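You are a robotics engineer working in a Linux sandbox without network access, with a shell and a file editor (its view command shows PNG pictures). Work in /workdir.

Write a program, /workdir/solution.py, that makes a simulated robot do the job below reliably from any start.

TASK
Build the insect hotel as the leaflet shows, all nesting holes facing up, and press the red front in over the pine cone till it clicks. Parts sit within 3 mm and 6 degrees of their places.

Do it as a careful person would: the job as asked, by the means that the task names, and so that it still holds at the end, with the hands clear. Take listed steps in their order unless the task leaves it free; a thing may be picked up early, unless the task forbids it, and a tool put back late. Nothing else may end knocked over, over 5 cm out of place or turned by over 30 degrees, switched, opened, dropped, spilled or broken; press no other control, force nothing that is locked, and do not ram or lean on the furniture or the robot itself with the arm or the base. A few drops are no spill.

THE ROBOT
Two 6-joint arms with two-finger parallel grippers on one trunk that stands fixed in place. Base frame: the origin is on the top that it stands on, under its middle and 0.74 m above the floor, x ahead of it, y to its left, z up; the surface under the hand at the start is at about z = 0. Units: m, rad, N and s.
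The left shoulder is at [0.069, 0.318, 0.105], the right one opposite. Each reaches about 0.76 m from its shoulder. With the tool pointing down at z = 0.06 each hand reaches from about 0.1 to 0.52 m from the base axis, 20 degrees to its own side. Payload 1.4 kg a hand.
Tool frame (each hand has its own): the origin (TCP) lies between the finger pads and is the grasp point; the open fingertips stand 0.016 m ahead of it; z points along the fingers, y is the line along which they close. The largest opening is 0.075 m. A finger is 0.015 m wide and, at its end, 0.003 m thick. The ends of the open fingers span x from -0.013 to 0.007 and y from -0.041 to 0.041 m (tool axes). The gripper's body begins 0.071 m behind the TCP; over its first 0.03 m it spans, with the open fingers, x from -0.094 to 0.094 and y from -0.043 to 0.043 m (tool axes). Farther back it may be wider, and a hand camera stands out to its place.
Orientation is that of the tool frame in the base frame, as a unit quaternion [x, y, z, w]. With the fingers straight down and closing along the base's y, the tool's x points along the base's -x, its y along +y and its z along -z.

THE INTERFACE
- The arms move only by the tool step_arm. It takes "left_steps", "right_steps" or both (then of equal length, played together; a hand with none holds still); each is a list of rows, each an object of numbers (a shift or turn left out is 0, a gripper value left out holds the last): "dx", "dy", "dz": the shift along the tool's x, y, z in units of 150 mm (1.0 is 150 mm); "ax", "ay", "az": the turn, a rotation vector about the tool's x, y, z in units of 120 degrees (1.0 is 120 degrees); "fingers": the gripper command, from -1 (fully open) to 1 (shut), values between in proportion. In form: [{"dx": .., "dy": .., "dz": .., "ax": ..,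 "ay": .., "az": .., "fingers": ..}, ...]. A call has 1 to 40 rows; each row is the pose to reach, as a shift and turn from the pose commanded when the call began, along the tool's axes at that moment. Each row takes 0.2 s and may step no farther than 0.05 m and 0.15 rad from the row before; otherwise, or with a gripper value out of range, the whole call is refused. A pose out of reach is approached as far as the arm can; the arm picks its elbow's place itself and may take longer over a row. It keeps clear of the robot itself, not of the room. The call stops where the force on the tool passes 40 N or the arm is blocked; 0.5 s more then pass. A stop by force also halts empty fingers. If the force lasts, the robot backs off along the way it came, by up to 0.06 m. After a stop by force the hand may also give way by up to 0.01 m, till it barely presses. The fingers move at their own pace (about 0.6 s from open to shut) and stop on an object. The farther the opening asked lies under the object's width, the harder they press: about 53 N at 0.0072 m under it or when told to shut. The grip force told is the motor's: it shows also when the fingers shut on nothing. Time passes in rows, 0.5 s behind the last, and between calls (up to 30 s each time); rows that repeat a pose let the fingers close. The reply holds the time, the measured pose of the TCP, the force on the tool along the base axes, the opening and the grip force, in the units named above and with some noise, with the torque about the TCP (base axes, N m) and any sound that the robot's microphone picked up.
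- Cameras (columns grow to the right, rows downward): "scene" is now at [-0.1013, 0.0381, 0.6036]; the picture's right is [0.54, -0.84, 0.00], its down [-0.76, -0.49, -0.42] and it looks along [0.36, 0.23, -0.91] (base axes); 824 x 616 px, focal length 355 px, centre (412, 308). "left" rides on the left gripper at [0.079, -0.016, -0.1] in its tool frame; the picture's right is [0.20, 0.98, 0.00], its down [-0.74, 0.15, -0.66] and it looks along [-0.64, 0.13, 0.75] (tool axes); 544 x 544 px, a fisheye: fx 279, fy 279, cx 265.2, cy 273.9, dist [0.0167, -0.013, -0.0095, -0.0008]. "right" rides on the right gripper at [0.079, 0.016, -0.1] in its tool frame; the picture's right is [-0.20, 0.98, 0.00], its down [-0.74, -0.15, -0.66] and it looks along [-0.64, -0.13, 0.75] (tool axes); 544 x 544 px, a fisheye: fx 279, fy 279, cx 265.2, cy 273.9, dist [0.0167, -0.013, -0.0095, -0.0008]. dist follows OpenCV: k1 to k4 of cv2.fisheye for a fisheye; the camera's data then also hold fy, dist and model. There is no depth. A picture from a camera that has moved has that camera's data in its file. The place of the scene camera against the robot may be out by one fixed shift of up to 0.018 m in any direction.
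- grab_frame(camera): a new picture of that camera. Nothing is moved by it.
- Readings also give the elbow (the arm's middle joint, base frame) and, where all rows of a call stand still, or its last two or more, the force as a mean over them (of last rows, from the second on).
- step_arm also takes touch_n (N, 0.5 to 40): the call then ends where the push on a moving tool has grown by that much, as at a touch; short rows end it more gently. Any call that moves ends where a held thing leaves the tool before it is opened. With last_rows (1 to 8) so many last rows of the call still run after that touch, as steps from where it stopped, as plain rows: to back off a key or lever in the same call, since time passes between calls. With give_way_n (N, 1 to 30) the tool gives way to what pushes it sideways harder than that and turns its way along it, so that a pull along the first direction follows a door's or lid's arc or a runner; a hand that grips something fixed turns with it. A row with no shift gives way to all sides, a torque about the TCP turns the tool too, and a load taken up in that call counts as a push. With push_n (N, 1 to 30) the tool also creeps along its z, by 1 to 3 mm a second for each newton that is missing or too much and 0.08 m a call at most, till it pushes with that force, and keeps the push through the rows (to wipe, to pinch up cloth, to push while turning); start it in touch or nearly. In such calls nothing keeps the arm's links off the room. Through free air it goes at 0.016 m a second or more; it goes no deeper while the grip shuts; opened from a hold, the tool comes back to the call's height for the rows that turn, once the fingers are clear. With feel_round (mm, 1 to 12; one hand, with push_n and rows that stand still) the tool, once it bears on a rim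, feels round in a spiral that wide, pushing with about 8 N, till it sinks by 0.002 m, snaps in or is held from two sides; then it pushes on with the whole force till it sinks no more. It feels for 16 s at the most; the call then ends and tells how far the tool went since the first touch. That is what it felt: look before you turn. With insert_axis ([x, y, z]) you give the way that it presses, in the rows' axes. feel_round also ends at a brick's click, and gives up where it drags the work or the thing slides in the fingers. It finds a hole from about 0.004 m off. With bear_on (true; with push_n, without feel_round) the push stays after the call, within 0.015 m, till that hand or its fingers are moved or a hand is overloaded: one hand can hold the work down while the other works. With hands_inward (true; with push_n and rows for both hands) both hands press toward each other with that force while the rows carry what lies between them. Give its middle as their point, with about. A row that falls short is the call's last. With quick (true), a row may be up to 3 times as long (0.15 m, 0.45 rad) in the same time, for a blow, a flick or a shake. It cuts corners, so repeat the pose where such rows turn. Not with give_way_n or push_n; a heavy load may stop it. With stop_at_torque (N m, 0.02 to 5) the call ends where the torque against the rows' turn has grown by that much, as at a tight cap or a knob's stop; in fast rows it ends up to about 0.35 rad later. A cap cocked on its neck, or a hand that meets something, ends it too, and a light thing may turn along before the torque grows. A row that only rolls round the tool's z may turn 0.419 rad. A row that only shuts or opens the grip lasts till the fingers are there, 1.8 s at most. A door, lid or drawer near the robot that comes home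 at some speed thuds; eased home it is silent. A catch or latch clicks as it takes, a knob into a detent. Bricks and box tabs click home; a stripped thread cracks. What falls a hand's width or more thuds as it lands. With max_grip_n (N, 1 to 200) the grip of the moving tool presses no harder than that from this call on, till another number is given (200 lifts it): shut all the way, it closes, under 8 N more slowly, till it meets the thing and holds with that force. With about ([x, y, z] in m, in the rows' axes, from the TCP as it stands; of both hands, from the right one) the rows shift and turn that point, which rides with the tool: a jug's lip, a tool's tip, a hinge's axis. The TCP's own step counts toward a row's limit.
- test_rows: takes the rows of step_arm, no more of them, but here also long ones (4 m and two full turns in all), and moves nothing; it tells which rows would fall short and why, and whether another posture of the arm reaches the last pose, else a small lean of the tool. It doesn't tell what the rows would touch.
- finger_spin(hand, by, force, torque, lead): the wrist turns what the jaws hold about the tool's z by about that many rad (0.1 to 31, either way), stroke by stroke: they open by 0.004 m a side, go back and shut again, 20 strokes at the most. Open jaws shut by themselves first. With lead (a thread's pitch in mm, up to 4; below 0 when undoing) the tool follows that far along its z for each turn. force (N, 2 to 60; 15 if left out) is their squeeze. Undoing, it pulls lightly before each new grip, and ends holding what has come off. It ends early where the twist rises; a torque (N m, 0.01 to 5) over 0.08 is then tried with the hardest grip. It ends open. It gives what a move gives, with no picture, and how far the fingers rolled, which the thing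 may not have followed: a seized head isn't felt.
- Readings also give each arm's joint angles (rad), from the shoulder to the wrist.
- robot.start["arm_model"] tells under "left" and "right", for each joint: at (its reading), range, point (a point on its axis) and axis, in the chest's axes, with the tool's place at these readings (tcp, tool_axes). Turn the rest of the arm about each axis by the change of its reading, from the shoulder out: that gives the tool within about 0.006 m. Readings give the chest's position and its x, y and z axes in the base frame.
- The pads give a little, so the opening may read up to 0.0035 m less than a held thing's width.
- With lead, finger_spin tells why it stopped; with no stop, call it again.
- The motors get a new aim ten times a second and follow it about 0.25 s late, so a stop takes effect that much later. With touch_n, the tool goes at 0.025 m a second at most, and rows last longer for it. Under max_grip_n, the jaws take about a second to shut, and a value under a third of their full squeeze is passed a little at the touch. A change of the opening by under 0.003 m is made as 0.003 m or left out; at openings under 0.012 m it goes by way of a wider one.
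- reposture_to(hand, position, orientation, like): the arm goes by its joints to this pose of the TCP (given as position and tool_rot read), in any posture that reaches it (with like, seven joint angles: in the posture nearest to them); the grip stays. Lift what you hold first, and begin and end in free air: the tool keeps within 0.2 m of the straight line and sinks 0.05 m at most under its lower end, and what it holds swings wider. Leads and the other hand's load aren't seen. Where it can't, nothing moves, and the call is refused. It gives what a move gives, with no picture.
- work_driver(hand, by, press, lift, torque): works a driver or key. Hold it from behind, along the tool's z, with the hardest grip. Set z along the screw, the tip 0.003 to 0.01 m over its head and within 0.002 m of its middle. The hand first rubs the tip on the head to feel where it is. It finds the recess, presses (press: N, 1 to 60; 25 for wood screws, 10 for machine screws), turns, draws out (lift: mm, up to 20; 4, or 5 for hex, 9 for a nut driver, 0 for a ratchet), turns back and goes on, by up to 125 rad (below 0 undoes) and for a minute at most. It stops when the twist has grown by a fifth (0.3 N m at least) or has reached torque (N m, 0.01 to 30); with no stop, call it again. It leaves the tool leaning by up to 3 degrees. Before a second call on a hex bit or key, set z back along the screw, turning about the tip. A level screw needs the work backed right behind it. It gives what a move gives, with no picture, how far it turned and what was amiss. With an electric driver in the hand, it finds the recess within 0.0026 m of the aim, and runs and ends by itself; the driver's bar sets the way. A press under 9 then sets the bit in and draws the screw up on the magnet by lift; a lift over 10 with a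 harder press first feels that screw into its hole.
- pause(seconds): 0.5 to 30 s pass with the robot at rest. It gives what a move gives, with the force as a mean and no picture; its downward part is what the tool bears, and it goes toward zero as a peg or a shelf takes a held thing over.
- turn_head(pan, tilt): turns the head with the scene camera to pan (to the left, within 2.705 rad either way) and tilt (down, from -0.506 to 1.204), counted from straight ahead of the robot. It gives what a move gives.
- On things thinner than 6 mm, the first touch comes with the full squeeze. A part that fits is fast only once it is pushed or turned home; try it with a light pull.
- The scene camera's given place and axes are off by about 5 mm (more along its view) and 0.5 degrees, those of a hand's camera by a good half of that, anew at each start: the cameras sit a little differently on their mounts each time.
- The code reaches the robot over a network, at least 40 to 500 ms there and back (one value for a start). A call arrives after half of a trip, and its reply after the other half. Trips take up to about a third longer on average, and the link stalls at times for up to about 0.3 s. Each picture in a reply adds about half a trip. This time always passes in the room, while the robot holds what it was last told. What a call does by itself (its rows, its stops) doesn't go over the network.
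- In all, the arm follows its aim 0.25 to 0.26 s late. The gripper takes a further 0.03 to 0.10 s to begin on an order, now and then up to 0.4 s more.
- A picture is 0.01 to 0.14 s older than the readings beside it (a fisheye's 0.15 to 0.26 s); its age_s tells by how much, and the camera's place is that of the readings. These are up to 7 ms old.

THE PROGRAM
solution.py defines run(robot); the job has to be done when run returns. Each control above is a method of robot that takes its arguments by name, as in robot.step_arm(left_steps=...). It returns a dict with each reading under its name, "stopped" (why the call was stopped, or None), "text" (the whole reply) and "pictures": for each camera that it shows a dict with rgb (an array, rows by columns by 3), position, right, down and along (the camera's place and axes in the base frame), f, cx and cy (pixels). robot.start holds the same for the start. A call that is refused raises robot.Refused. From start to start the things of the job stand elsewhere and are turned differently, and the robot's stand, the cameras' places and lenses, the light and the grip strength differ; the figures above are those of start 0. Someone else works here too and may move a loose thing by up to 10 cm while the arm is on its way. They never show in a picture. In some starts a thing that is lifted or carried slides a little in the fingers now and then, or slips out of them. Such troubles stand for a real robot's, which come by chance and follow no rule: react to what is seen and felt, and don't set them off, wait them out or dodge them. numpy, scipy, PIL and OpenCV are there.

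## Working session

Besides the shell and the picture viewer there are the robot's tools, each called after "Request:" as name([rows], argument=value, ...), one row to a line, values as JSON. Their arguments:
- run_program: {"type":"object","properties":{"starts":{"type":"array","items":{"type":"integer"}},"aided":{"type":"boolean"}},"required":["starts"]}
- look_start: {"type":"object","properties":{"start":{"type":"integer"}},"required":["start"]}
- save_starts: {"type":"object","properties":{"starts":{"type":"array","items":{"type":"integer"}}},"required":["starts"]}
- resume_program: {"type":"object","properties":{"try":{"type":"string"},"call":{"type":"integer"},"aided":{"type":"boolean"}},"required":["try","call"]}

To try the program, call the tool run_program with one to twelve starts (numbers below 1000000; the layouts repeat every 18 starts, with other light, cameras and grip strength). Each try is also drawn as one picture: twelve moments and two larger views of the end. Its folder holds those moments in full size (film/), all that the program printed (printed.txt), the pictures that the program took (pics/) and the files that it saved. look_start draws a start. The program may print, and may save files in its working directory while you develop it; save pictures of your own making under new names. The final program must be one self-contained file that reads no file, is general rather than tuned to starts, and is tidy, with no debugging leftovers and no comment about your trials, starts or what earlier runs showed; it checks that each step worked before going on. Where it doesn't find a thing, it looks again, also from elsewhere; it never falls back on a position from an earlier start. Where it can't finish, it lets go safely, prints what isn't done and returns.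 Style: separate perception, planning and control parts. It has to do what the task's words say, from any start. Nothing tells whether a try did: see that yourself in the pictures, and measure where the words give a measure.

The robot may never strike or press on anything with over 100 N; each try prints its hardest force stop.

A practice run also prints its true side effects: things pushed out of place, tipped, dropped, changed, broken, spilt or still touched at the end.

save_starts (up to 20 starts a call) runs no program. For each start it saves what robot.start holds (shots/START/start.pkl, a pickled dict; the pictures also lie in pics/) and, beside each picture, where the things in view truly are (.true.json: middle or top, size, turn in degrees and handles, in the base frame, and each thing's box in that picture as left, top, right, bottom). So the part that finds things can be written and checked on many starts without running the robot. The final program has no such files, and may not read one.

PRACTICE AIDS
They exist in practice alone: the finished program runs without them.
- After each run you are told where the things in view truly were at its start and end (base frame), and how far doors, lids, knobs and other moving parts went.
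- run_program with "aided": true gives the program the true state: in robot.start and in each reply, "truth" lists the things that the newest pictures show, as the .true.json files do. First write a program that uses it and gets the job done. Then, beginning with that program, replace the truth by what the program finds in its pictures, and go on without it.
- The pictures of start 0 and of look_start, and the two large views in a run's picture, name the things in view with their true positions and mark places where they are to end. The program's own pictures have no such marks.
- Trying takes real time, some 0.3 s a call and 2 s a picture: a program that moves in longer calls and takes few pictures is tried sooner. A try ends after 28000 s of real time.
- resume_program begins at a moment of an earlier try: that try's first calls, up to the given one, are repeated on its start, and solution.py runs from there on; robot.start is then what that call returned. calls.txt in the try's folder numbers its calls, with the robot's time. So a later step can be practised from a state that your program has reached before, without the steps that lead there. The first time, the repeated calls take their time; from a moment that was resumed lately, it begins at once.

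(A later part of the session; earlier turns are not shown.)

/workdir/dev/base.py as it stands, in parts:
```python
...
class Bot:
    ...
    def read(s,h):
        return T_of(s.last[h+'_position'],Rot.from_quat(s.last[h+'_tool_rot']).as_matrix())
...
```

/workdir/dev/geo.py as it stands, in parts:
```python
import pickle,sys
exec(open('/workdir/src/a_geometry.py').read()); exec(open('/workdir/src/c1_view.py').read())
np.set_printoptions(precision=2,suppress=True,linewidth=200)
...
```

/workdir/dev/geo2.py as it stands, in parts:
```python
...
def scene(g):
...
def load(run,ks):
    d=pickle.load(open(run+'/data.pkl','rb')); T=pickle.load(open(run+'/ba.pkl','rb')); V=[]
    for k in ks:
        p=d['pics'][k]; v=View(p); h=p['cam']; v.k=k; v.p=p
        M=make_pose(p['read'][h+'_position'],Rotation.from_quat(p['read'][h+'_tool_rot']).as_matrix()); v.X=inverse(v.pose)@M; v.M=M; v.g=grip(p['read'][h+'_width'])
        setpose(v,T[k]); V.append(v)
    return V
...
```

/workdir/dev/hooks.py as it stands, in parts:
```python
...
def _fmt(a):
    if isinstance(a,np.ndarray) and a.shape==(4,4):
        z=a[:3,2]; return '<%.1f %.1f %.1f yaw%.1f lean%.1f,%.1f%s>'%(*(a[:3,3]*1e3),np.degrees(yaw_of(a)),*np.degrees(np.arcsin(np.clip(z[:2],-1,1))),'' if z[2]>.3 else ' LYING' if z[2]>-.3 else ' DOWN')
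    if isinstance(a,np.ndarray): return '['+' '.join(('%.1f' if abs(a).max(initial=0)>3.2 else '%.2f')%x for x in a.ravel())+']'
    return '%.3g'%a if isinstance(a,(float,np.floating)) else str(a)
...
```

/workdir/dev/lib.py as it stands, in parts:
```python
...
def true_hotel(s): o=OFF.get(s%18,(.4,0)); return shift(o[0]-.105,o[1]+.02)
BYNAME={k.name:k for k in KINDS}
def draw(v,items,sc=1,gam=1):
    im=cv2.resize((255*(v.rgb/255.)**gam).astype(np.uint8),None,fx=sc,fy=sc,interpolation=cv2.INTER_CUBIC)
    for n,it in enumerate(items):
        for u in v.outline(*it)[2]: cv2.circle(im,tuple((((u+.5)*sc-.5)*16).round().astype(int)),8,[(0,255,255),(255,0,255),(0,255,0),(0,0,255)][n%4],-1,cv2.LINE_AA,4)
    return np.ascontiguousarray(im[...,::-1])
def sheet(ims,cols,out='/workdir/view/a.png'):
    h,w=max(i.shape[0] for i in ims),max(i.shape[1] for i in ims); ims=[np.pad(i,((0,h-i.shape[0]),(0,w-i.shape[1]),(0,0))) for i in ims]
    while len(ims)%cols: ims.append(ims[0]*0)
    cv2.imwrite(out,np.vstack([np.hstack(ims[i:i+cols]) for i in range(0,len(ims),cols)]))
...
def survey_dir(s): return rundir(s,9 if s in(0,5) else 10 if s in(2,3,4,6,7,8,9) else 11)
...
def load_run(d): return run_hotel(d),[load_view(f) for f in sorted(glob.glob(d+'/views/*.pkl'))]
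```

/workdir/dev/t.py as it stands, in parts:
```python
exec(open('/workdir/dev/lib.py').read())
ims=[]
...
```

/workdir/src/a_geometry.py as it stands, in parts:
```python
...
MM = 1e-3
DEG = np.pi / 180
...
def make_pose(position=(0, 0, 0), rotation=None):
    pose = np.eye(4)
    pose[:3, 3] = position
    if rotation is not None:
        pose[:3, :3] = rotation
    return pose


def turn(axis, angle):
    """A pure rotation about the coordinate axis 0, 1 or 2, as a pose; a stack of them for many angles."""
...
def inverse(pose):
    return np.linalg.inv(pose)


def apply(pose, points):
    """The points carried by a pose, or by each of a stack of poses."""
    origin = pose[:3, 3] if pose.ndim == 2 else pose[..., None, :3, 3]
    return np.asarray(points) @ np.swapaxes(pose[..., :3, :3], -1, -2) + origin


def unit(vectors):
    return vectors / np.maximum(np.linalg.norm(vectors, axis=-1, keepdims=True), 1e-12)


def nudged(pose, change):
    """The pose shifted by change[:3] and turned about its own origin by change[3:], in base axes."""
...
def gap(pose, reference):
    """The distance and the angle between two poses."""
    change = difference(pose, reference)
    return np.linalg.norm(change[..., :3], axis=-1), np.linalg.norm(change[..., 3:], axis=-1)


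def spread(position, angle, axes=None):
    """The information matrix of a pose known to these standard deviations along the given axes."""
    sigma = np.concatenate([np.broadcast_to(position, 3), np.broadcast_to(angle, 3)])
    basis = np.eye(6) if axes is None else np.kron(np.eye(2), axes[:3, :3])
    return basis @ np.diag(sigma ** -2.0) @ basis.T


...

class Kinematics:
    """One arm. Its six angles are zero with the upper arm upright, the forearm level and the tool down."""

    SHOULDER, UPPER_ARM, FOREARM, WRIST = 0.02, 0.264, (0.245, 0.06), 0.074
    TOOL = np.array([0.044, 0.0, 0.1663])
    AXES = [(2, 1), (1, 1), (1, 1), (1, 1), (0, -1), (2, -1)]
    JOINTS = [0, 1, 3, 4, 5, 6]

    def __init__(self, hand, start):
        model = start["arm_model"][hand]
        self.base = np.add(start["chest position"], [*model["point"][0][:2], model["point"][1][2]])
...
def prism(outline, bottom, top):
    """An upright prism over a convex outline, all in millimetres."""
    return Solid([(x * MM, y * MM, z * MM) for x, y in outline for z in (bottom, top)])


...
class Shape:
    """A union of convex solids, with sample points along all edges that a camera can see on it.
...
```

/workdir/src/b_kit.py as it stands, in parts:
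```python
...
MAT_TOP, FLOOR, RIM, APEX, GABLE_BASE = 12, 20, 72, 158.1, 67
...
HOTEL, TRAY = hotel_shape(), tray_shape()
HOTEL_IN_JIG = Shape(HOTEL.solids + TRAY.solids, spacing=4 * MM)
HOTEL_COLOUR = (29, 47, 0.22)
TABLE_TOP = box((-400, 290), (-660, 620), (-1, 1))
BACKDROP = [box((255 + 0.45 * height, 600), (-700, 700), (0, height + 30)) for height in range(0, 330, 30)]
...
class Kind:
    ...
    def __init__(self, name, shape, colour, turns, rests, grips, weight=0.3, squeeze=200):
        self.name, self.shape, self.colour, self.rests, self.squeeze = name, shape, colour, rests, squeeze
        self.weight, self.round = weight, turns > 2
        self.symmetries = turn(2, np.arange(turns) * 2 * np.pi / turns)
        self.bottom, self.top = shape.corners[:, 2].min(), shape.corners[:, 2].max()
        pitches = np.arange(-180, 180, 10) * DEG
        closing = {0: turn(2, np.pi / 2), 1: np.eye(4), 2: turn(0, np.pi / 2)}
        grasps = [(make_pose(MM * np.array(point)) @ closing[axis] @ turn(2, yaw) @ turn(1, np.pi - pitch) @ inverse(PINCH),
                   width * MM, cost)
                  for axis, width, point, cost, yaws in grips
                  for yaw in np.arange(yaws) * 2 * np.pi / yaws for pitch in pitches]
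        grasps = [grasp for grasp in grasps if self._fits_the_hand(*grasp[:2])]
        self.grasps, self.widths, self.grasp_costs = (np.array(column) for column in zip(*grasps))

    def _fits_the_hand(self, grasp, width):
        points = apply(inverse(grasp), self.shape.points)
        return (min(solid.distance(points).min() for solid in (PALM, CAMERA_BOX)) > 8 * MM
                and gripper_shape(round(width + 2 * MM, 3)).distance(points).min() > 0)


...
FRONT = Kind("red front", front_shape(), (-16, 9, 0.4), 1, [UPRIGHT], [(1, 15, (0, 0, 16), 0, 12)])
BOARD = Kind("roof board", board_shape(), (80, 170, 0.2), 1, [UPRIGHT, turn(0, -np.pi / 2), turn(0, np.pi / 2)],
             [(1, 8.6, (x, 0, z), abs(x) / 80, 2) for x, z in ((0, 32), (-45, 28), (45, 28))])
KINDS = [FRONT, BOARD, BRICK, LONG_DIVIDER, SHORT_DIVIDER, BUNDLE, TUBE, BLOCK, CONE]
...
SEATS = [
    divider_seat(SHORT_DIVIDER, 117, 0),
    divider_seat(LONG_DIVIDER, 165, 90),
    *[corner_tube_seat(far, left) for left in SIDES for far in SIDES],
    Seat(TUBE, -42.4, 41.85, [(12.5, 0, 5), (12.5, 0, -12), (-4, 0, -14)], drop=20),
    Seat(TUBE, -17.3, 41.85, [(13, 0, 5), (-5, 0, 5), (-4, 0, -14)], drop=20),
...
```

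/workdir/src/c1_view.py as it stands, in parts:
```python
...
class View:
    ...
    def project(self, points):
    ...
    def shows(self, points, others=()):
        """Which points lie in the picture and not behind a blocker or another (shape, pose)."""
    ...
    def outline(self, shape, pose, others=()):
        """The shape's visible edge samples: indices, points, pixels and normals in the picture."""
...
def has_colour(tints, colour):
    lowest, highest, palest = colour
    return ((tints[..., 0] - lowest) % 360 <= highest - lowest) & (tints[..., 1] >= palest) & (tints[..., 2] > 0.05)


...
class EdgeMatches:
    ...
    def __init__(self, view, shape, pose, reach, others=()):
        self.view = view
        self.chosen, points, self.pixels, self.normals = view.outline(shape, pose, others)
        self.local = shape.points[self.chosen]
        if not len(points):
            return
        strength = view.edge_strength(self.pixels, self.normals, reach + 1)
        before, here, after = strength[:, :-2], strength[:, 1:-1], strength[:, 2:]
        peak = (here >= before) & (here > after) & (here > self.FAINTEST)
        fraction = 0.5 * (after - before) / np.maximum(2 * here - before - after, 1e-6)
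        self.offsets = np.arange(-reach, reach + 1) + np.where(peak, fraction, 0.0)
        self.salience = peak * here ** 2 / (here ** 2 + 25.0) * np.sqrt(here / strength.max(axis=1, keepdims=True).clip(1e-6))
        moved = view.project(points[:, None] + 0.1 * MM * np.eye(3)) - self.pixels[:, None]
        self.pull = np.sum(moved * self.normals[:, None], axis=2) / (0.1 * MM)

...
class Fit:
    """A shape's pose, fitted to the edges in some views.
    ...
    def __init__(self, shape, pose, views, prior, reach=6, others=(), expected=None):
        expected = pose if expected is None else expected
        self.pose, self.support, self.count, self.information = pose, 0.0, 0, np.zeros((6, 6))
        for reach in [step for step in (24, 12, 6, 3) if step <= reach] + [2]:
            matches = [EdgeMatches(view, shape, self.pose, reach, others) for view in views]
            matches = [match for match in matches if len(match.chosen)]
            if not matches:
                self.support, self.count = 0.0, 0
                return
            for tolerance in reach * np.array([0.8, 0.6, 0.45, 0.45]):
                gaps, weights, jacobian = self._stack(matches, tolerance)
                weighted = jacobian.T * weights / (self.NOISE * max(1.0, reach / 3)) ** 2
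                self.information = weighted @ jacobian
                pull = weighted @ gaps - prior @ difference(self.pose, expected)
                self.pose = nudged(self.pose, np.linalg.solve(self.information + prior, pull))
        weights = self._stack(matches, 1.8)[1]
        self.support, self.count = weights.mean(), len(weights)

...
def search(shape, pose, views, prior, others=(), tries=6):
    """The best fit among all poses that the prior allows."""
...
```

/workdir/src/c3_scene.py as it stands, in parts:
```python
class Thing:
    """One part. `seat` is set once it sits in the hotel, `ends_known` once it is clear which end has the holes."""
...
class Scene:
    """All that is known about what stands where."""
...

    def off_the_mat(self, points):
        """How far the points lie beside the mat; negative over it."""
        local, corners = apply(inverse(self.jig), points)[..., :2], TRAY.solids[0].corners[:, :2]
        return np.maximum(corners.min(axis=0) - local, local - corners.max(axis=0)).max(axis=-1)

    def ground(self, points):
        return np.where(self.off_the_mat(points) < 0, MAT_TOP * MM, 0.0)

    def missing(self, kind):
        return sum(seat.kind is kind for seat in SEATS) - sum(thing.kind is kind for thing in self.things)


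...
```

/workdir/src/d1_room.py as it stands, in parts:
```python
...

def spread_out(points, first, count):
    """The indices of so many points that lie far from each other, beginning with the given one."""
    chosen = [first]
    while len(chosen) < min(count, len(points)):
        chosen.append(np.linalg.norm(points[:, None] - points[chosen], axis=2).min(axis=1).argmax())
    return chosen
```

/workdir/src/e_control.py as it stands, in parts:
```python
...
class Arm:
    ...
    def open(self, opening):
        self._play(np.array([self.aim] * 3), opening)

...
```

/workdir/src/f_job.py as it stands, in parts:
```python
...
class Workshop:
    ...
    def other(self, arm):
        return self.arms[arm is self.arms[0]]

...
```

View /workdir/view/a.png

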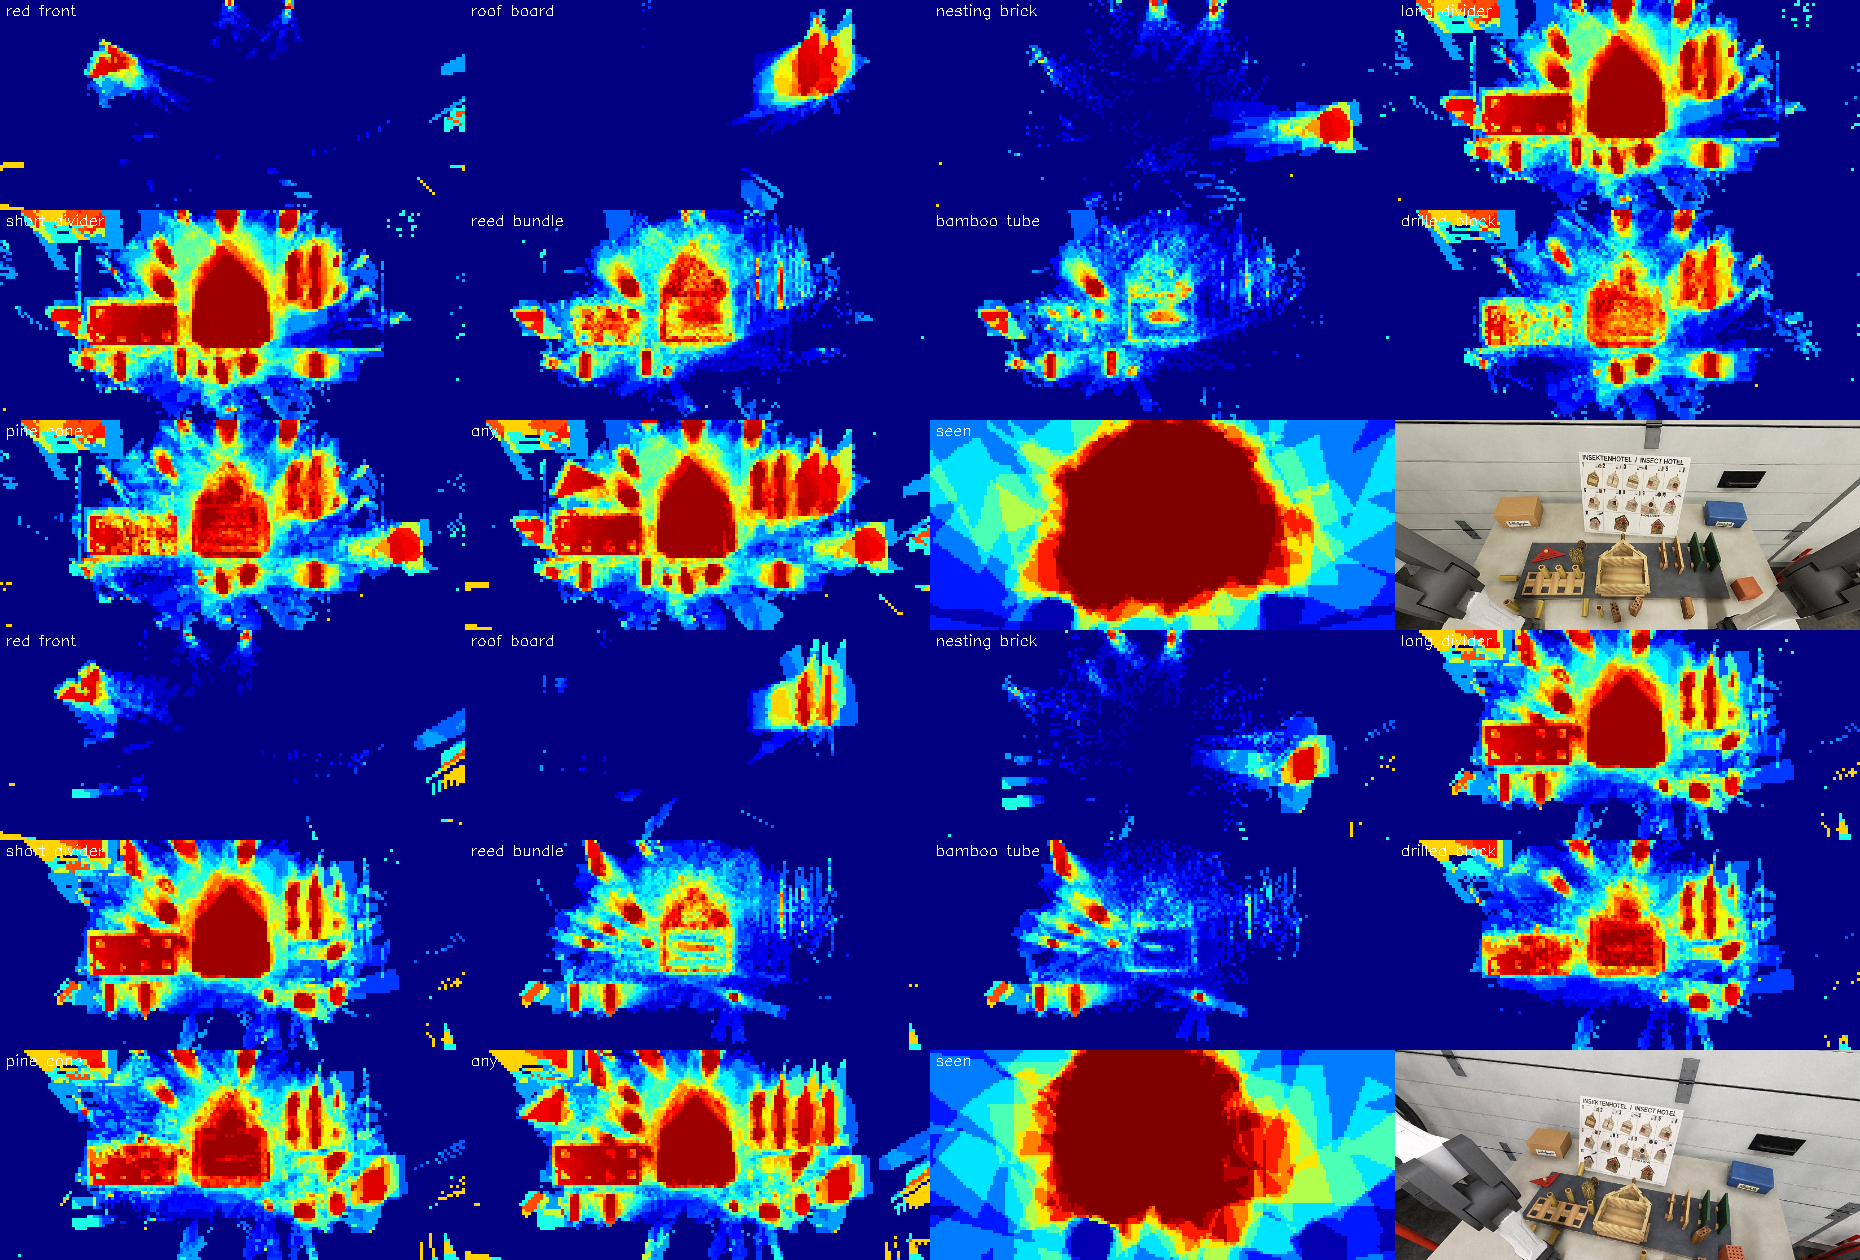

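```bash
cd /workdir; cat > src/c4_finder.py <<'E'


def best_views(views, shape, pose, others, count=4):
    """The views that show a shape best, from different sides."""
    points = apply(pose, shape.points[::1 + len(shape.points) // 20])
    sights = np.array([view.eye for view in views]) - pose[:3, 3]
    merits = np.array([view.shows(points, others).mean() ** 2 * view.focal[0] for view in views])
    merits *= (0.5 + unit(sights)[:, 2]) / np.linalg.norm(sights, axis=1)
    chosen = []
    while len(chosen) < count and merits.max() > 40:
        chosen.append(views[merits.argmax()])
        merits *= np.minimum(1, np.linalg.norm(unit(sights) - unit(sights[merits.argmax()]), axis=1) / 0.7)
    return chosen


def purity(kind, pose, views, others):
    """The share of a part that shows its kind's colour."""
    points = apply(pose, kind.inside)
    matches = np.concatenate([has_colour(view.tints(points[view.shows(points, others)]), kind.colour) for view in views])
    return matches.sum() / (len(matches) + 1)


class Finder:
    """Finds parts in a set of views: colours that agree from all sides propose places, edges confirm them."""

    CORNER, CELL, CELLS = np.array([-0.27, -0.62, 0.004]), np.array([0.007, 0.007, 0.012]), (80, 178, 8)
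    RESTING, LEANING = spread((8 * MM, 8 * MM, 1 * MM), (0.01, 0.01, 0.3)), spread(6 * MM, (0.17, 0.17, 0.3))

    def __init__(self, scene, views):
        self.scene, self.views = scene, views
        self.points = apply(scene.jig, self.CORNER + self.CELL * np.indices(self.CELLS).reshape(3, -1).T)
        self.samples = []
        for view in views:
            cells = np.flatnonzero(np.linalg.norm(self.points - view.eye, axis=1) < (2 if view.fisheye is None else 0.42))
            cells = cells[view.shows(self.points[cells], [(HOTEL_BULK, scene.hotel)])]
            x, y, z = unit(view.eye - self.points[cells]).T
            sides = np.where(z > 0.9, 6, np.round(np.arctan2(y, x) * 3 / np.pi) % 6).astype(np.uint8)
            self.samples.append((sides, cells.astype(np.int32), view.tints(self.points[cells]).astype(np.float16)))

    def _agreement(self, colour):
        """For each cell of the room, the share of the sides from which it shows this colour."""
        seen, matched = np.zeros((2, 7, len(self.points)), np.float32)
        for sides, cells, tints in self.samples:
            seen[sides, cells] += 1
            matched[sides, cells] += has_colour(tints.astype(np.float32), colour)
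        return ((matched / seen.clip(1)).sum(axis=0) / ((seen > 0).sum(axis=0) + 0.3)).reshape(self.CELLS)

    def _proposals(self, kind):
        """Poses at rest in which the part would fill cells of its colour, the best first."""
        agreement = self._agreement(kind.colour)

        def at(points):
            cells = (apply(inverse(self.scene.jig), points) - self.CORNER) / self.CELL
            return ndimage.map_coordinates(agreement, np.moveaxis(cells, -1, 0), order=1, mode="nearest")

        poses, scores = [], []
        for rest in kind.rests:
            places = self.points[::self.CELLS[2]].copy()
            places[:, 2] = self.scene.ground(places) - apply(rest, kind.shape.corners)[:, 2].min()
            places = places[at(places) > 0.4]
            places = places[~self.scene.occupied(places, -3 * MM)]
            for yaw in np.arange(0, kind.period(rest), min(15 * DEG, 7 * MM / kind.shape.radius)):
                poses.append(nudged(turn(2, yaw) @ rest, np.hstack([places, 0 * places])))
                scores.append(at(apply(poses[-1], kind.inside)).mean(axis=1))
        poses, scores = np.concatenate(poses), np.concatenate(scores)
        return poses[np.argsort(-scores)[:np.count_nonzero(scores > 0.4)]]

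    def _examine(self, kind, poses):
        """The best fit that starts from any of these neighbouring proposals, with its `merit`."""
        others = self.scene.shapes()
        views = best_views(self.views, kind.shape, poses[0], others)
        fits = []
        while len(poses) and len(fits) < 5:
            fits.append(Fit(kind.shape, poses[0], views, self.RESTING, 12, others))
            poses = poses[kind.mismatch(poses, poses[0]) > 10 * MM]
        fit = max(fits, key=lambda fit: fit.support)
        if abs(self.scene.off_the_mat(fit.pose[:3, 3])) < kind.shape.radius and 0.3 < fit.support < 0.75:
            fits = [Fit(kind.shape, fit.pose, views, self.LEANING, 12, others) for fit in fits]
            fits.append(search(kind.shape, max(fits, key=lambda fit: fit.support).pose, views, self.LEANING, others, 3))
            fit = max([fit] + fits, key=lambda other: other.support + 0.06 * (other is fit))
        fit.purity = purity(kind, fit.pose, views, others) if views else 0
        fit.merit = fit.support * min(1.0, fit.purity + 0.25)
        return fit

    def find(self, kind):
        """Adds to the scene what it finds of the missing parts of this kind."""
        poses, fits = self._proposals(kind), []
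        for _ in range(2 * self.scene.missing(kind) + 6):
            if not len(poses) or not self.scene.missing(kind):
                break
            near = np.linalg.norm(poses[:, :2, 3] - poses[0, :2, 3], axis=1) < 22 * MM
            fits.append(self._examine(kind, poses[near]))
            log("  examined", kind.name, fits[-1].pose, fits[-1].support, fits[-1].purity)  # dev
            poses = poses[~near]
            if fits[-1].merit > kind.clarity and self.scene.add(kind, fits[-1].pose):
                poses = poses[kind.shape.distance(apply(inverse(fits[-1].pose), poses[:, :3, 3])) > 10 * MM]
        for fit in sorted(fits, key=lambda fit: -fit.merit):
            if fit.merit > kind.clarity - 0.15 and self.scene.missing(kind):
                self.scene.add(kind, fit.pose)
E
python - <<'E'
p='/workdir/src/b_kit.py'; s=open(p).read()
s=s.replace('''HOTEL_COLOUR =''','''HOTEL_BULK = Shape([prism(HOTEL.solids[0].corners[::2, :2] / MM, 0, RIM)], spacing=1)
HOTEL_COLOUR =''')
s=s.replace('''        pitches = np.arange(-180, 180, 10) * DEG
''','''        points = np.random.default_rng(0).uniform(shape.corners.min(axis=0), shape.corners.max(axis=0), (2000, 3))
        points = points[shape.distance(points) < -2.5 * MM]
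        self.inside = points[spread_out(points, 0, 30)]
        self.clarity = 0.65
        pitches = np.arange(-180, 180, 10) * DEG
''')
s=s.replace('''    def _fits_the_hand(''','''    def period(self, rest):
        """The turn about the vertical after which the part, resting so, has the same outline."""
        return 2 * np.pi / len(self.symmetries) if abs(rest[2, 2]) > 0.5 else np.pi * (1 if len(self.shape.solids) == 1 else 2)

    def mismatch(self, poses, reference):
        """Roughly how far the part's outline in these poses lies from that in the reference pose."""
        distance, angle = gap(poses, reference)
        return distance + self.shape.radius * angle

    def _fits_the_hand(''')
open(p,'w').write(s)
p='/workdir/src/d1_room.py'; s=open(p).read()
i=s.index('\n\ndef spread_out'); f=s[i:]; open(p,'w').write(s[:i])
p='/workdir/src/a_geometry.py'; s=open(p).read()
s=s.replace('\n\nclass Kinematics',f+'\n\nclass Kinematics'); open(p,'w').write(s)
p='/workdir/src/c3_scene.py'; s=open(p).read()
s=s.replace('''    def off_the_mat(''','''    def occupied(self, points, depth):
        """Which points lie this deep in something."""
        shapes = [(HOTEL_BULK, self.hotel), (TRAY, self.jig), *self.shapes()[1:], *((solid, self.jig) for solid in BACKDROP[:3])]
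        return np.any([shape.distance(apply(inverse(pose), points)) < -depth for shape, pose in shapes], axis=0)

    def add(self, kind, pose):
        """Takes in a part, unless something else is known to be in its place."""
        if self.occupied(apply(pose, kind.inside), 1 * MM).mean() > 0.1:
            return False
        self.things.append(Thing(kind, pose))
        return True

    def off_the_mat(''')
open(p,'w').write(s)
E
cat >> dev/lib.py <<'E'
exec(open('/workdir/dev/hooks.py').read().split('def log')[0])
VERB=[os.environ.get('V')]
def log(*a):
    if VERB[0]: print(*map(_fmt,a))
def all_truth(s,V,H):
    out=[]
    for v in V[::-1]:
        for t in v.truth or []:
            if not any(o['name']==t['name'] and np.linalg.norm(np.subtract(o['centre'],t['centre']))<.01 for o in out): out.append(dict(t))
    for t in out: t['p']=apply(H@inverse(true_hotel(s)),t['centre']); t['kind']=BYNAME.get(t['name'],FRONT)
    return out
E
cat > dev/det.py <<'E'
exec(open('/workdir/dev/lib.py').read())
for s in map(int,sys.argv[1:]):
    H,V=load_run(survey_dir(s)); t=time.process_time(); sc=Scene(H); F=Finder(sc,V); ts=[]
    for k in KINDS: F.find(k); ts.append(round(time.process_time()-t))
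    T=all_truth(s,V,H); print('== start',s,ts,'missing',[(k.name,sc.missing(k)) for k in KINDS if sc.missing(k)]); errs=[]
    for th in sc.things:
        c=[t for t in T if t['kind'] is th.kind]; p=apply(th.pose,(th.kind.shape.corners.min(0)+th.kind.shape.corners.max(0))/2)
        b=min(c,key=lambda t:np.linalg.norm(t['p']-p),default=None)
        if b is None or (np.linalg.norm(b['p']-p)>.04 and len(c)<sum(x.kind is th.kind for x in SEATS)):
            if th.kind not in (FRONT,BOARD): print('   no truth',th.kind.name,_fmt(th.pose))
            continue
        e=(p-b['p'])*1e3; tilt=np.degrees(np.arccos(abs(th.pose[2,2]))); errs.append(np.linalg.norm(e))
        if np.linalg.norm(e)>3 or abs(tilt-min(b['tilt'],180-b['tilt']))>5: print('   BAD',th.kind.name,_fmt(th.pose),e,'tilt',b['tilt'],b['centre'])
    print('   median err',np.median(errs)); pickle.dump([(th.kind.name,th.pose) for th in sc.things],open('/workdir/dev/scene%d.pkl'%s,'wb'))
E
V=1 python dev/det.py 5
```

```text
  examined red front <17.5 640.0 2.5 yaw-5.6 lean0.2,0.0> 0.207 0.304
  examined roof board <391.1 -273.0 51.0 yaw0.1 lean-0.4,0.8> 0.695 0.8
  examined roof board <390.8 -337.5 50.0 yaw0.4 lean-0.1,-0.3> 0.668 0.874
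  examined nesting brick <234.5 -442.6 22.9 yaw-57.3 lean-11.3,78.7 LYING> 0.492 0.991
  examined nesting brick <251.9 -440.7 36.7 yaw4.3 lean4.3,-85.6 LYING> 0.22 0.824
  examined nesting brick <224.4 -447.1 24.3 yaw-149.0 lean78.3,11.6 LYING> 0.259 0.845
  examined nesting brick <236.8 -452.4 21.7 yaw-21.0 lean-11.3,78.6 LYING> 0.342 0.916
  examined nesting brick <258.9 -439.2 23.2 yaw-103.9 lean-7.6,82.4 LYING> 0.239 0.748
  examined nesting brick <221.0 -420.2 33.5 yaw79.5 lean79.5,-10.5 LYING> 0.138 0.698
  examined nesting brick <223.4 -469.0 18.3 yaw-154.8 lean11.3,78.7 LYING> 0.17 0.726
  examined nesting brick <226.3 -398.8 38.4 yaw2.9 lean2.9,-87.1 LYING> 0.167 0.588
  examined long divider <288.3 250.4 17.0 yaw89.9 lean88.1,-0.1 LYING> 0.33 0.974
  examined long divider <288.5 298.2 15.9 yaw-90.0 lean-88.7,-0.0 LYING> 0.331 0.963
  examined long divider <272.5 269.4 35.0 yaw90.3 lean2.7,-0.0> 0.25 0.938
  examined long divider <268.7 242.5 41.1 yaw90.4 lean-1.2,-0.2> 0.22 0.864
  examined long divider <392.3 -207.3 36.7 yaw0.1 lean0.2,-0.4> 0.704 0.983
  examined short divider <288.7 260.2 15.6 yaw-89.5 lean-88.7,-0.4 LYING> 0.335 0.991
  examined short divider <275.1 261.7 39.4 yaw91.8 lean2.3,1.4> 0.239 0.966
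  examined short divider <287.8 294.1 17.8 yaw90.0 lean88.9,0.0 LYING> 0.356 0.991
  examined short divider <280.3 230.1 39.8 yaw107.2 lean0.8,0.0> 0.255 0.975
  examined short divider <258.1 300.3 40.1 yaw108.7 lean0.3,0.3> 0.22 0.955
  examined short divider <391.4 -147.0 37.0 yaw0.0 lean-0.0,-0.5> 0.737 0.992
  examined reed bundle <364.8 196.9 45.4 yaw-16.8 lean0.1,0.2> 0.612 0.983
  examined reed bundle <276.6 230.3 30.7 yaw51.9 lean74.8,15.2 LYING> 0.275 0.727
  examined reed bundle <278.5 210.6 36.6 yaw138.7 lean-56.5,33.5 LYING> 0.264 0.702
  examined reed bundle <281.5 235.5 39.1 yaw173.9 lean-83.2,6.8 LYING> 0.246 0.686
  examined reed bundle <357.2 176.0 46.7 yaw5.0 lean-0.5,-0.3> 0.312 0.653
  examined reed bundle <269.4 294.0 35.3 yaw-139.0 lean47.8,42.2 LYING> 0.254 0.6
  examined reed bundle <295.9 223.7 37.5 yaw-87.7 lean-0.2,89.8 LYING> 0.342 0.586
  examined reed bundle <387.9 201.2 44.2 yaw-3.5 lean-0.2,-0.6> 0.327 0.647
  examined bamboo tube <153.5 312.7 11.9 yaw0.5 lean-89.4,-0.6 LYING> 0.698 0.95
  examined bamboo tube <288.8 459.5 12.3 yaw43.3 lean-0.6,89.4 LYING> 0.515 0.744
  examined bamboo tube <162.2 150.1 12.3 yaw25.0 lean-88.3,-1.7 LYING> 0.727 0.874
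  examined bamboo tube <294.1 187.9 46.2 yaw13.7 lean-0.2,-0.1> 0.723 0.653
  examined bamboo tube <288.7 469.2 12.6 yaw-65.8 lean-0.7,89.3 LYING> 0.341 0.661
  examined bamboo tube <288.9 459.6 12.0 yaw-0.4 lean-0.5,89.5 LYING> 0.567 0.744
  examined bamboo tube <294.1 307.5 46.9 yaw5.4 lean-0.5,0.2> 0.65 0.726
  examined bamboo tube <131.0 310.8 35.1 yaw9.1 lean0.2,0.1> 0.241 0.377
  examined bamboo tube <356.8 181.0 46.7 yaw17.4 lean0.2,0.2> 0.35 0.571
  examined bamboo tube <185.5 147.3 35.3 yaw12.3 lean0.7,0.3> 0.182 0.299
  examined bamboo tube <139.9 93.6 34.5 yaw-38.7 lean-0.1,0.3> 0.73 0.545
  examined bamboo tube <176.8 311.2 35.0 yaw-14.5 lean-0.1,-0.7> 0.235 0.442
  examined bamboo tube <395.0 221.4 47.1 yaw12.1 lean0.1,0.5> 0.269 0.0172
  examined bamboo tube <159.9 397.1 34.3 yaw35.9 lean-0.5,0.2> 0.721 0.623
  examined bamboo tube <139.5 150.3 33.7 yaw7.9 lean-0.4,-0.6> 0.131 0.247
  examined bamboo tube <294.2 247.3 46.8 yaw12.8 lean-0.4,-0.2> 0.631 0.537
  examined bamboo tube <290.5 210.1 25.0 yaw83.6 lean-0.3,89.7 LYING> 0.343 0.319
  examined bamboo tube <270.8 433.4 33.5 yaw10.5 lean-0.3,0.5> 0.131 0.321
  examined drilled block <156.9 -30.3 33.8 yaw150.2 lean-0.1,-0.1> 0.761 0.992
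  examined drilled block <135.0 41.1 34.2 yaw14.4 lean0.1,-0.3> 0.738 0.982
  examined drilled block <156.3 -210.8 24.9 yaw-167.9 lean-86.3,-3.6 LYING> 0.765 0.991
  examined pine cone <211.5 -425.5 20.5 yaw-1.4 lean-0.0,0.0> 0.204 0.964
  examined pine cone <221.8 -473.6 24.7 yaw-19.1 lean-0.1,-0.1> 0.144 0.959
  examined pine cone <254.9 -421.2 20.4 yaw-2.2 lean0.1,0.1> 0.165 0.967
  examined pine cone <265.4 -453.3 22.0 yaw15.0 lean-0.0,-0.0> 0.152 0.983
  examined pine cone <211.5 -424.5 20.6 yaw1.6 lean-0.1,0.1> 0.204 0.963
  examined pine cone <268.2 -466.0 22.0 yaw-0.4 lean-0.1,0.1> 0.178 0.86
  examined pine cone <164.7 -21.4 19.0 yaw2.4 lean-0.1,-0.1> 0.287 0.909
  examined pine cone <221.1 -487.6 24.7 yaw7.7 lean-0.0,0.1> 0.198 0.752
== start 5 [2, 3, 4, 6, 8, 9, 12, 13, 15] missing [('red front', 1), ('nesting brick', 1), ('bamboo tube', 1), ('pine cone', 1)]
   median err 0.7942536378169102
```

```bash
cd /workdir; python - <<'E'
p='/workdir/src/c4_finder.py'; s=open(p).read()
s=s.replace('''        return ((matched / seen.clip(1)).sum(axis=0) / ((seen > 0).sum(axis=0) + 0.3)).reshape(self.CELLS)
''','''        agreement = (matched / seen.clip(1)).sum(axis=0) / ((seen > 0).sum(axis=0) + 0.3)
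        likely = np.flatnonzero(agreement > 0.3)
        agreement[likely[self.scene.occupied(self.points[likely], 0)]] = 0
        return agreement.reshape(self.CELLS)
''').replace('''            places = places[at(places) > 0.4]
            places = places[~self.scene.occupied(places, -3 * MM)]
''','''            around = apply(turn(2, np.arange(4) * np.pi / 2), [[kind.shape.radius / 5, 0, 0]])[:, 0]
            places = places[at(places[:, None] + around).max(axis=1) > 0.45]
''').replace("min(1.0, fit.purity + 0.25)","min(1.0, fit.purity / 0.55)")
open(p,'w').write(s)
p='/workdir/src/c1_view.py'; s=open(p).read()
s=s.replace('''        self.local = shape.points[self.chosen]
''','''        self.local = shape.points[self.chosen]
        sight = apply(inverse(pose), view.eye) - self.local
        crease = np.sum(sight * shape.first[self.chosen], axis=1) * np.sum(sight * shape.second[self.chosen], axis=1) > 0
        self.worth = np.where(shape.on_hole[self.chosen], 0.05, np.where(crease, 0.35, 1.0))
''').replace("weights.mean(), len(weights)","np.average(weights, weights=np.concatenate([m.worth for m in matches])), len(weights)")
open(p,'w').write(s)
p='/workdir/src/b_kit.py'; s=open(p).read()
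s=s.replace("(2000, 3))","(4000, 3))").replace("< -2.5 * MM]","< -2.2 * MM]").replace("self.clarity = 0.65","self.clarity = 0.6")
open(p,'w').write(s)
E
(V=1 python dev/det.py 0 1 2 3 4 5 6 7 8 > /tmp/a.txt & V=1 python dev/det.py 9 10 11 12 13 14 15 16 17 > /tmp/b.txt; wait); cat /tmp/a.txt /tmp/b.txt | grep -v examined
```

```text
== start 0 [2, 6, 7, 8, 9, 9, 12, 14, 16] missing [('bamboo tube', 1)]
   BAD roof board <345.3 -78.9 50.5 yaw179.8 lean0.3,0.8> [ 2.59  6.81 -1.51] tilt 0 [0.35, -0.089, 0.052]
   median err 1.1635265541433397
== start 1 [2, 3, 4, 5, 5, 6, 10, 11, 14] missing [('bamboo tube', 2)]
   median err 0.8297593207316055
== start 2 [3, 4, 5, 6, 7, 7, 9, 10, 11] missing [('bamboo tube', 1)]
   median err 0.8309632758668272
== start 3 [2, 3, 4, 5, 6, 6, 10, 12, 12] missing []
   median err 0.9237716814752561
== start 4 [2, 3, 6, 7, 8, 8, 10, 12, 14] missing []
   BAD nesting brick <168.9 -225.1 37.2 yaw80.5 lean74.3,-9.5 LYING> [-1.14 -1.36 -3.81] tilt 12 [0.181, -0.223, 0.041]
   median err 0.927881622760548
== start 5 [3, 4, 4, 5, 6, 6, 10, 11, 11] missing []
   median err 0.850193325855918
== start 6 [3, 7, 8, 9, 10, 10, 12, 13, 14] missing []
   median err 0.774933339627855
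== start 7 [2, 8, 9, 10, 10, 13, 16, 18, 20] missing [('bamboo tube', 2)]
   BAD roof board <411.1 -141.0 54.5 yaw-0.1 lean0.8,1.3> [0.68 1.53 2.55] tilt 0 [0.4, -0.139, 0.052]
   median err 0.9466013333628145
== start 8 [2, 3, 3, 4, 5, 6, 8, 10, 12] missing []
   BAD pine cone <482.2 299.0 31.6 yaw17.4 lean11.5,9.6> [-0.36 -0.82 -1.37] tilt 0 [0.477, 0.309, 0.033]
   median err 0.7285043968169718
== start 9 [2, 7, 8, 9, 10, 12, 15, 17, 19] missing [('pine cone', 1)]
   BAD nesting brick <214.1 -377.3 44.1 yaw71.3 lean-0.1,0.8> [ 1.   -2.34 -1.86] tilt 0 [0.213, -0.377, 0.046]
   median err 0.9894019165128725
== start 10 [3, 7, 8, 9, 10, 10, 12, 13, 14] missing []
   median err 0.653270727149502
== start 11 [3, 6, 6, 7, 8, 10, 12, 13, 15] missing []
   median err 0.7852186160441852
== start 12 [2, 7, 7, 8, 8, 9, 12, 14, 16] missing [('roof board', 1)]
   BAD roof board <407.0 -154.7 56.8 yaw-0.0 lean-0.1,2.2> [0.48 0.16 4.94] tilt 0 [0.4, -0.174, 0.052]
   median err 0.6482332082349104
== start 13 [2, 3, 4, 5, 10, 10, 13, 15, 17] missing []
   median err 1.0197752540147353
== start 14 [5, 7, 7, 8, 9, 10, 12, 14, 16] missing []
   median err 0.6405228809613135
== start 15 [2, 5, 6, 7, 8, 9, 11, 13, 13] missing []
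   median err 0.7521616410180842
== start 16 [2, 3, 4, 4, 5, 5, 8, 9, 11] missing [('bamboo tube', 1)]
   median err 0.9087197230899329
== start 17 [2, 6, 6, 8, 9, 9, 12, 13, 15] missing []
   median err 0.9989315524707184
```

```bash
cd /workdir; cat /tmp/a.txt /tmp/b.txt | awk '/^== start/{print $1,$2,$3; next} /examined/{ if ($(NF-1)>0.36 && ($(NF-1)<0.6 || $NF<0.5)) print }' | cut -c11- | awk '{k=$1 $2 int(substr($3,2)/15) int($4/15); if (/^ ?[0-9]*$/ || !(k in seen)) print; seen[k]=1}' | head -120
```

```text
 roof board <345.1 -78.7 50.9 yaw-0.1 lean0.3,0.9> 0.579 0.857
 roof board <396.3 -78.6 50.7 yaw0.6 lean-0.7,0.6> 0.401 0.628
 bamboo tube <138.6 391.3 34.1 yaw3.3 lean-0.1,0.1> 0.687 0.397
 pine cone <400.4 452.0 31.8 yaw-1.0 lean0.1,-0.0> 0.501 0.992

 bamboo tube <529.9 521.6 12.4 yaw0.4 lean89.0,0.8 LYING> 0.583 0.832
 bamboo tube <189.9 420.8 36.2 yaw30.1 lean-3.6,-3.4> 0.516 0.671
 pine cone <442.4 354.2 31.9 yaw15.2 lean0.3,-0.2> 0.561 0.992


 long divider <387.1 -213.8 38.4 yaw179.3 lean0.2,-1.7> 0.555 0.949
 bamboo tube <338.8 411.8 23.4 yaw-134.9 lean63.1,22.5 LYING> 0.456 0.323

 nesting brick <168.9 -224.5 36.8 yaw80.8 lean74.8,-9.5 LYING> 0.531 0.981
 nesting brick <168.9 -225.1 37.2 yaw80.5 lean74.3,-9.5 LYING> 0.592 0.975
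 bamboo tube <506.7 396.7 18.5 yaw129.9 lean68.0,21.9 LYING> 0.473 0
 pine cone <450.3 293.1 31.6 yaw-19.4 lean0.2,0.1> 0.558 0.975

 bamboo tube <288.8 459.5 12.3 yaw43.3 lean-0.6,89.4 LYING> 0.53 0.744

 roof board <409.0 -463.6 49.4 yaw-0.8 lean-0.3,-0.6> 0.583 0.867
 roof board <408.1 -528.1 49.7 yaw-0.4 lean-0.1,-0.9> 0.584 0.904
 long divider <390.2 -397.4 37.6 yaw-1.0 lean0.1,-0.1> 0.516 0.95

 roof board <411.1 -140.9 54.3 yaw-0.1 lean0.6,1.2> 0.55 0.826
 roof board <462.4 -142.2 51.6 yaw-0.1 lean0.3,0.8> 0.397 0.656
 reed bundle <378.4 356.4 45.0 yaw8.4 lean0.3,0.3> 0.597 0.855
 bamboo tube <293.6 335.3 46.2 yaw-13.5 lean0.1,0.4> 0.766 0.34
 pine cone <463.3 388.5 31.6 yaw12.3 lean0.3,0.2> 0.553 0.982

 pine cone <481.8 298.8 32.3 yaw1.2 lean-0.2,0.3> 0.595 0.983

 roof board <400.7 -267.3 58.5 yaw-0.1 lean-0.6,1.4> 0.534 0.818
 roof board <387.0 -267.6 56.0 yaw-0.4 lean0.0,0.8> 0.459 0.833
 roof board <410.2 -300.4 23.7 yaw0.5 lean0.5,-89.5 LYING> 0.366 0.643
 roof board <400.6 -333.5 48.7 yaw-0.0 lean-0.5,-1.8> 0.537 0
 reed bundle <371.2 158.9 46.1 yaw21.3 lean0.2,-0.2> 0.554 0.893

 roof board <411.8 -362.0 52.4 yaw0.3 lean-0.1,0.7> 0.596 0.766
 roof board <412.2 -427.1 51.5 yaw0.4 lean-0.2,0.6> 0.498 0
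0
 roof board <405.9 -153.1 50.4 yaw0.4 lean-0.2,-0.1> 0.595 0.748
 roof board <388.8 -154.2 50.3 yaw0.3 lean-0.2,1.3> 0.454 0.667
 reed bundle <389.3 307.4 45.8 yaw49.2 lean0.4,-0.0> 0.599 0.975
 bamboo tube <535.6 406.4 13.9 yaw-168.6 lean85.2,4.8 LYING> 0.454 0.835
 pine cone <462.3 313.5 32.0 yaw2.9 lean0.2,0.5> 0.542 0.972
1
 roof board <406.3 -219.8 53.0 yaw-0.0 lean0.0,0.4> 0.405 0.788
 pine cone <461.5 271.5 31.9 yaw-8.7 lean0.1,-0.1> 0.573 0.992
2
 short divider <361.9 404.4 38.7 yaw9.4 lean-0.1,-0.0> 0.38 0.862
 short divider <431.6 404.0 39.9 yaw175.8 lean0.0,0.2> 0.369 0.808
 bamboo tube <312.5 450.6 46.8 yaw3.2 lean-0.3,-0.2> 0.57 0.627
 bamboo tube <195.1 182.8 34.1 yaw9.4 lean-0.4,-0.2> 0.721 0.488
 pine cone <465.3 395.3 31.2 yaw-5.7 lean-0.1,-0.1> 0.594 0.983
3
 red front <439.0 342.5 17.6 yaw9.2 lean0.2,-0.9> 0.553 0.549
 bamboo tube <192.3 41.1 33.6 yaw12.0 lean-0.1,-0.2> 0.794 0.463
 pine cone <462.4 198.7 30.8 yaw-25.6 lean-0.1,-0.2> 0.555 0.974
4
5
 pine cone <458.8 136.1 30.5 yaw9.1 lean-0.1,-0.1> 0.588 0.975
6
 long divider <396.5 -204.0 40.6 yaw176.0 lean3.5,0.1> 0.445 0.895
 long divider <374.0 -147.4 37.1 yaw-0.3 lean0.1,-0.2> 0.426 0.853
 pine cone <540.6 6.4 24.8 yaw-15.3 lean0.2,0.0> 0.418 0.895
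 pine cone <463.7 166.2 30.6 yaw-15.7 lean0.1,-0.1> 0.59 0.966
7
```

```bash
cd /workdir; cat > dev/show.py <<'E'
exec(open('/workdir/dev/lib.py').read())
def crop(v,p,items,half=60,sc=2,gam=.7):
    im=np.pad(draw(v,items,sc,gam),((half*sc,)*2,(half*sc,)*2,(0,0))); u=(v.project(p)*sc).astype(int).clip(0,None)
    return im[u[1]:u[1]+2*half*sc,u[0]:u[0]+2*half*sc]
if __name__=='__main__':
  ims=[]
  for s in map(int,sys.argv[1:]):
    H,V=load_run(survey_dir(s)); T=all_truth(s,V,H); S=[(BYNAME[n],p) for n,p in pickle.load(open('/workdir/dev/scene%d.pkl'%s,'rb'))]
    for t in T:
        if not any(k is t['kind'] and np.linalg.norm(apply(p,(k.shape.corners.min(0)+k.shape.corners.max(0))/2)-t['p'])<.0035 for k,p in S):
            print(s,t['name'],t['centre'],t['tilt']); vs=best_views(V,t['kind'].shape,make_pose(t['p']),[(HOTEL,H)])
            row=[crop(v,t['p'],[(k.shape,p) for k,p in S]) for v in vs]; ims+=row+[np.zeros((240,240,3),np.uint8)]*(4-len(row))
  sheet(ims,8)
E
python dev/show.py 0 1 2 4 7 9 12 16
```

```text
0 bamboo tube [0.3, 0.649, 0.046] 0
0 roof board [0.35, -0.089, 0.052] 0
0 insect hotel case [0.297, 0.27, 0.052] 0
0 spares tin [0.61, -0.215, 0.028] 0
1 bamboo tube [0.533, 0.525, 0.012] 90
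1 bamboo tube [0.164, 0.567, 0.034] 0
1 insect hotel case [0.347, 0.22, 0.052] 0
1 spares tin [0.66, -0.265, 0.028] 0
2 bamboo tube [0.189, 0.415, 0.034] 0
4 nesting brick [0.181, -0.223, 0.041] 12
7 bamboo tube [0.536, 0.557, 0.012] 90
7 bamboo tube [0.245, 0.57, 0.046] 0
7 insect hotel case [0.347, 0.22, 0.052] 0
7 spares tin [0.66, -0.265, 0.028] 0
9 pine cone [0.458, 0.195, 0.033] 0
12 roof board [0.4, -0.174, 0.052] 0
16 bamboo tube [0.186, 0.048, 0.034] 0
16 nesting brick [0.271, -0.443, 0.044] 16
```

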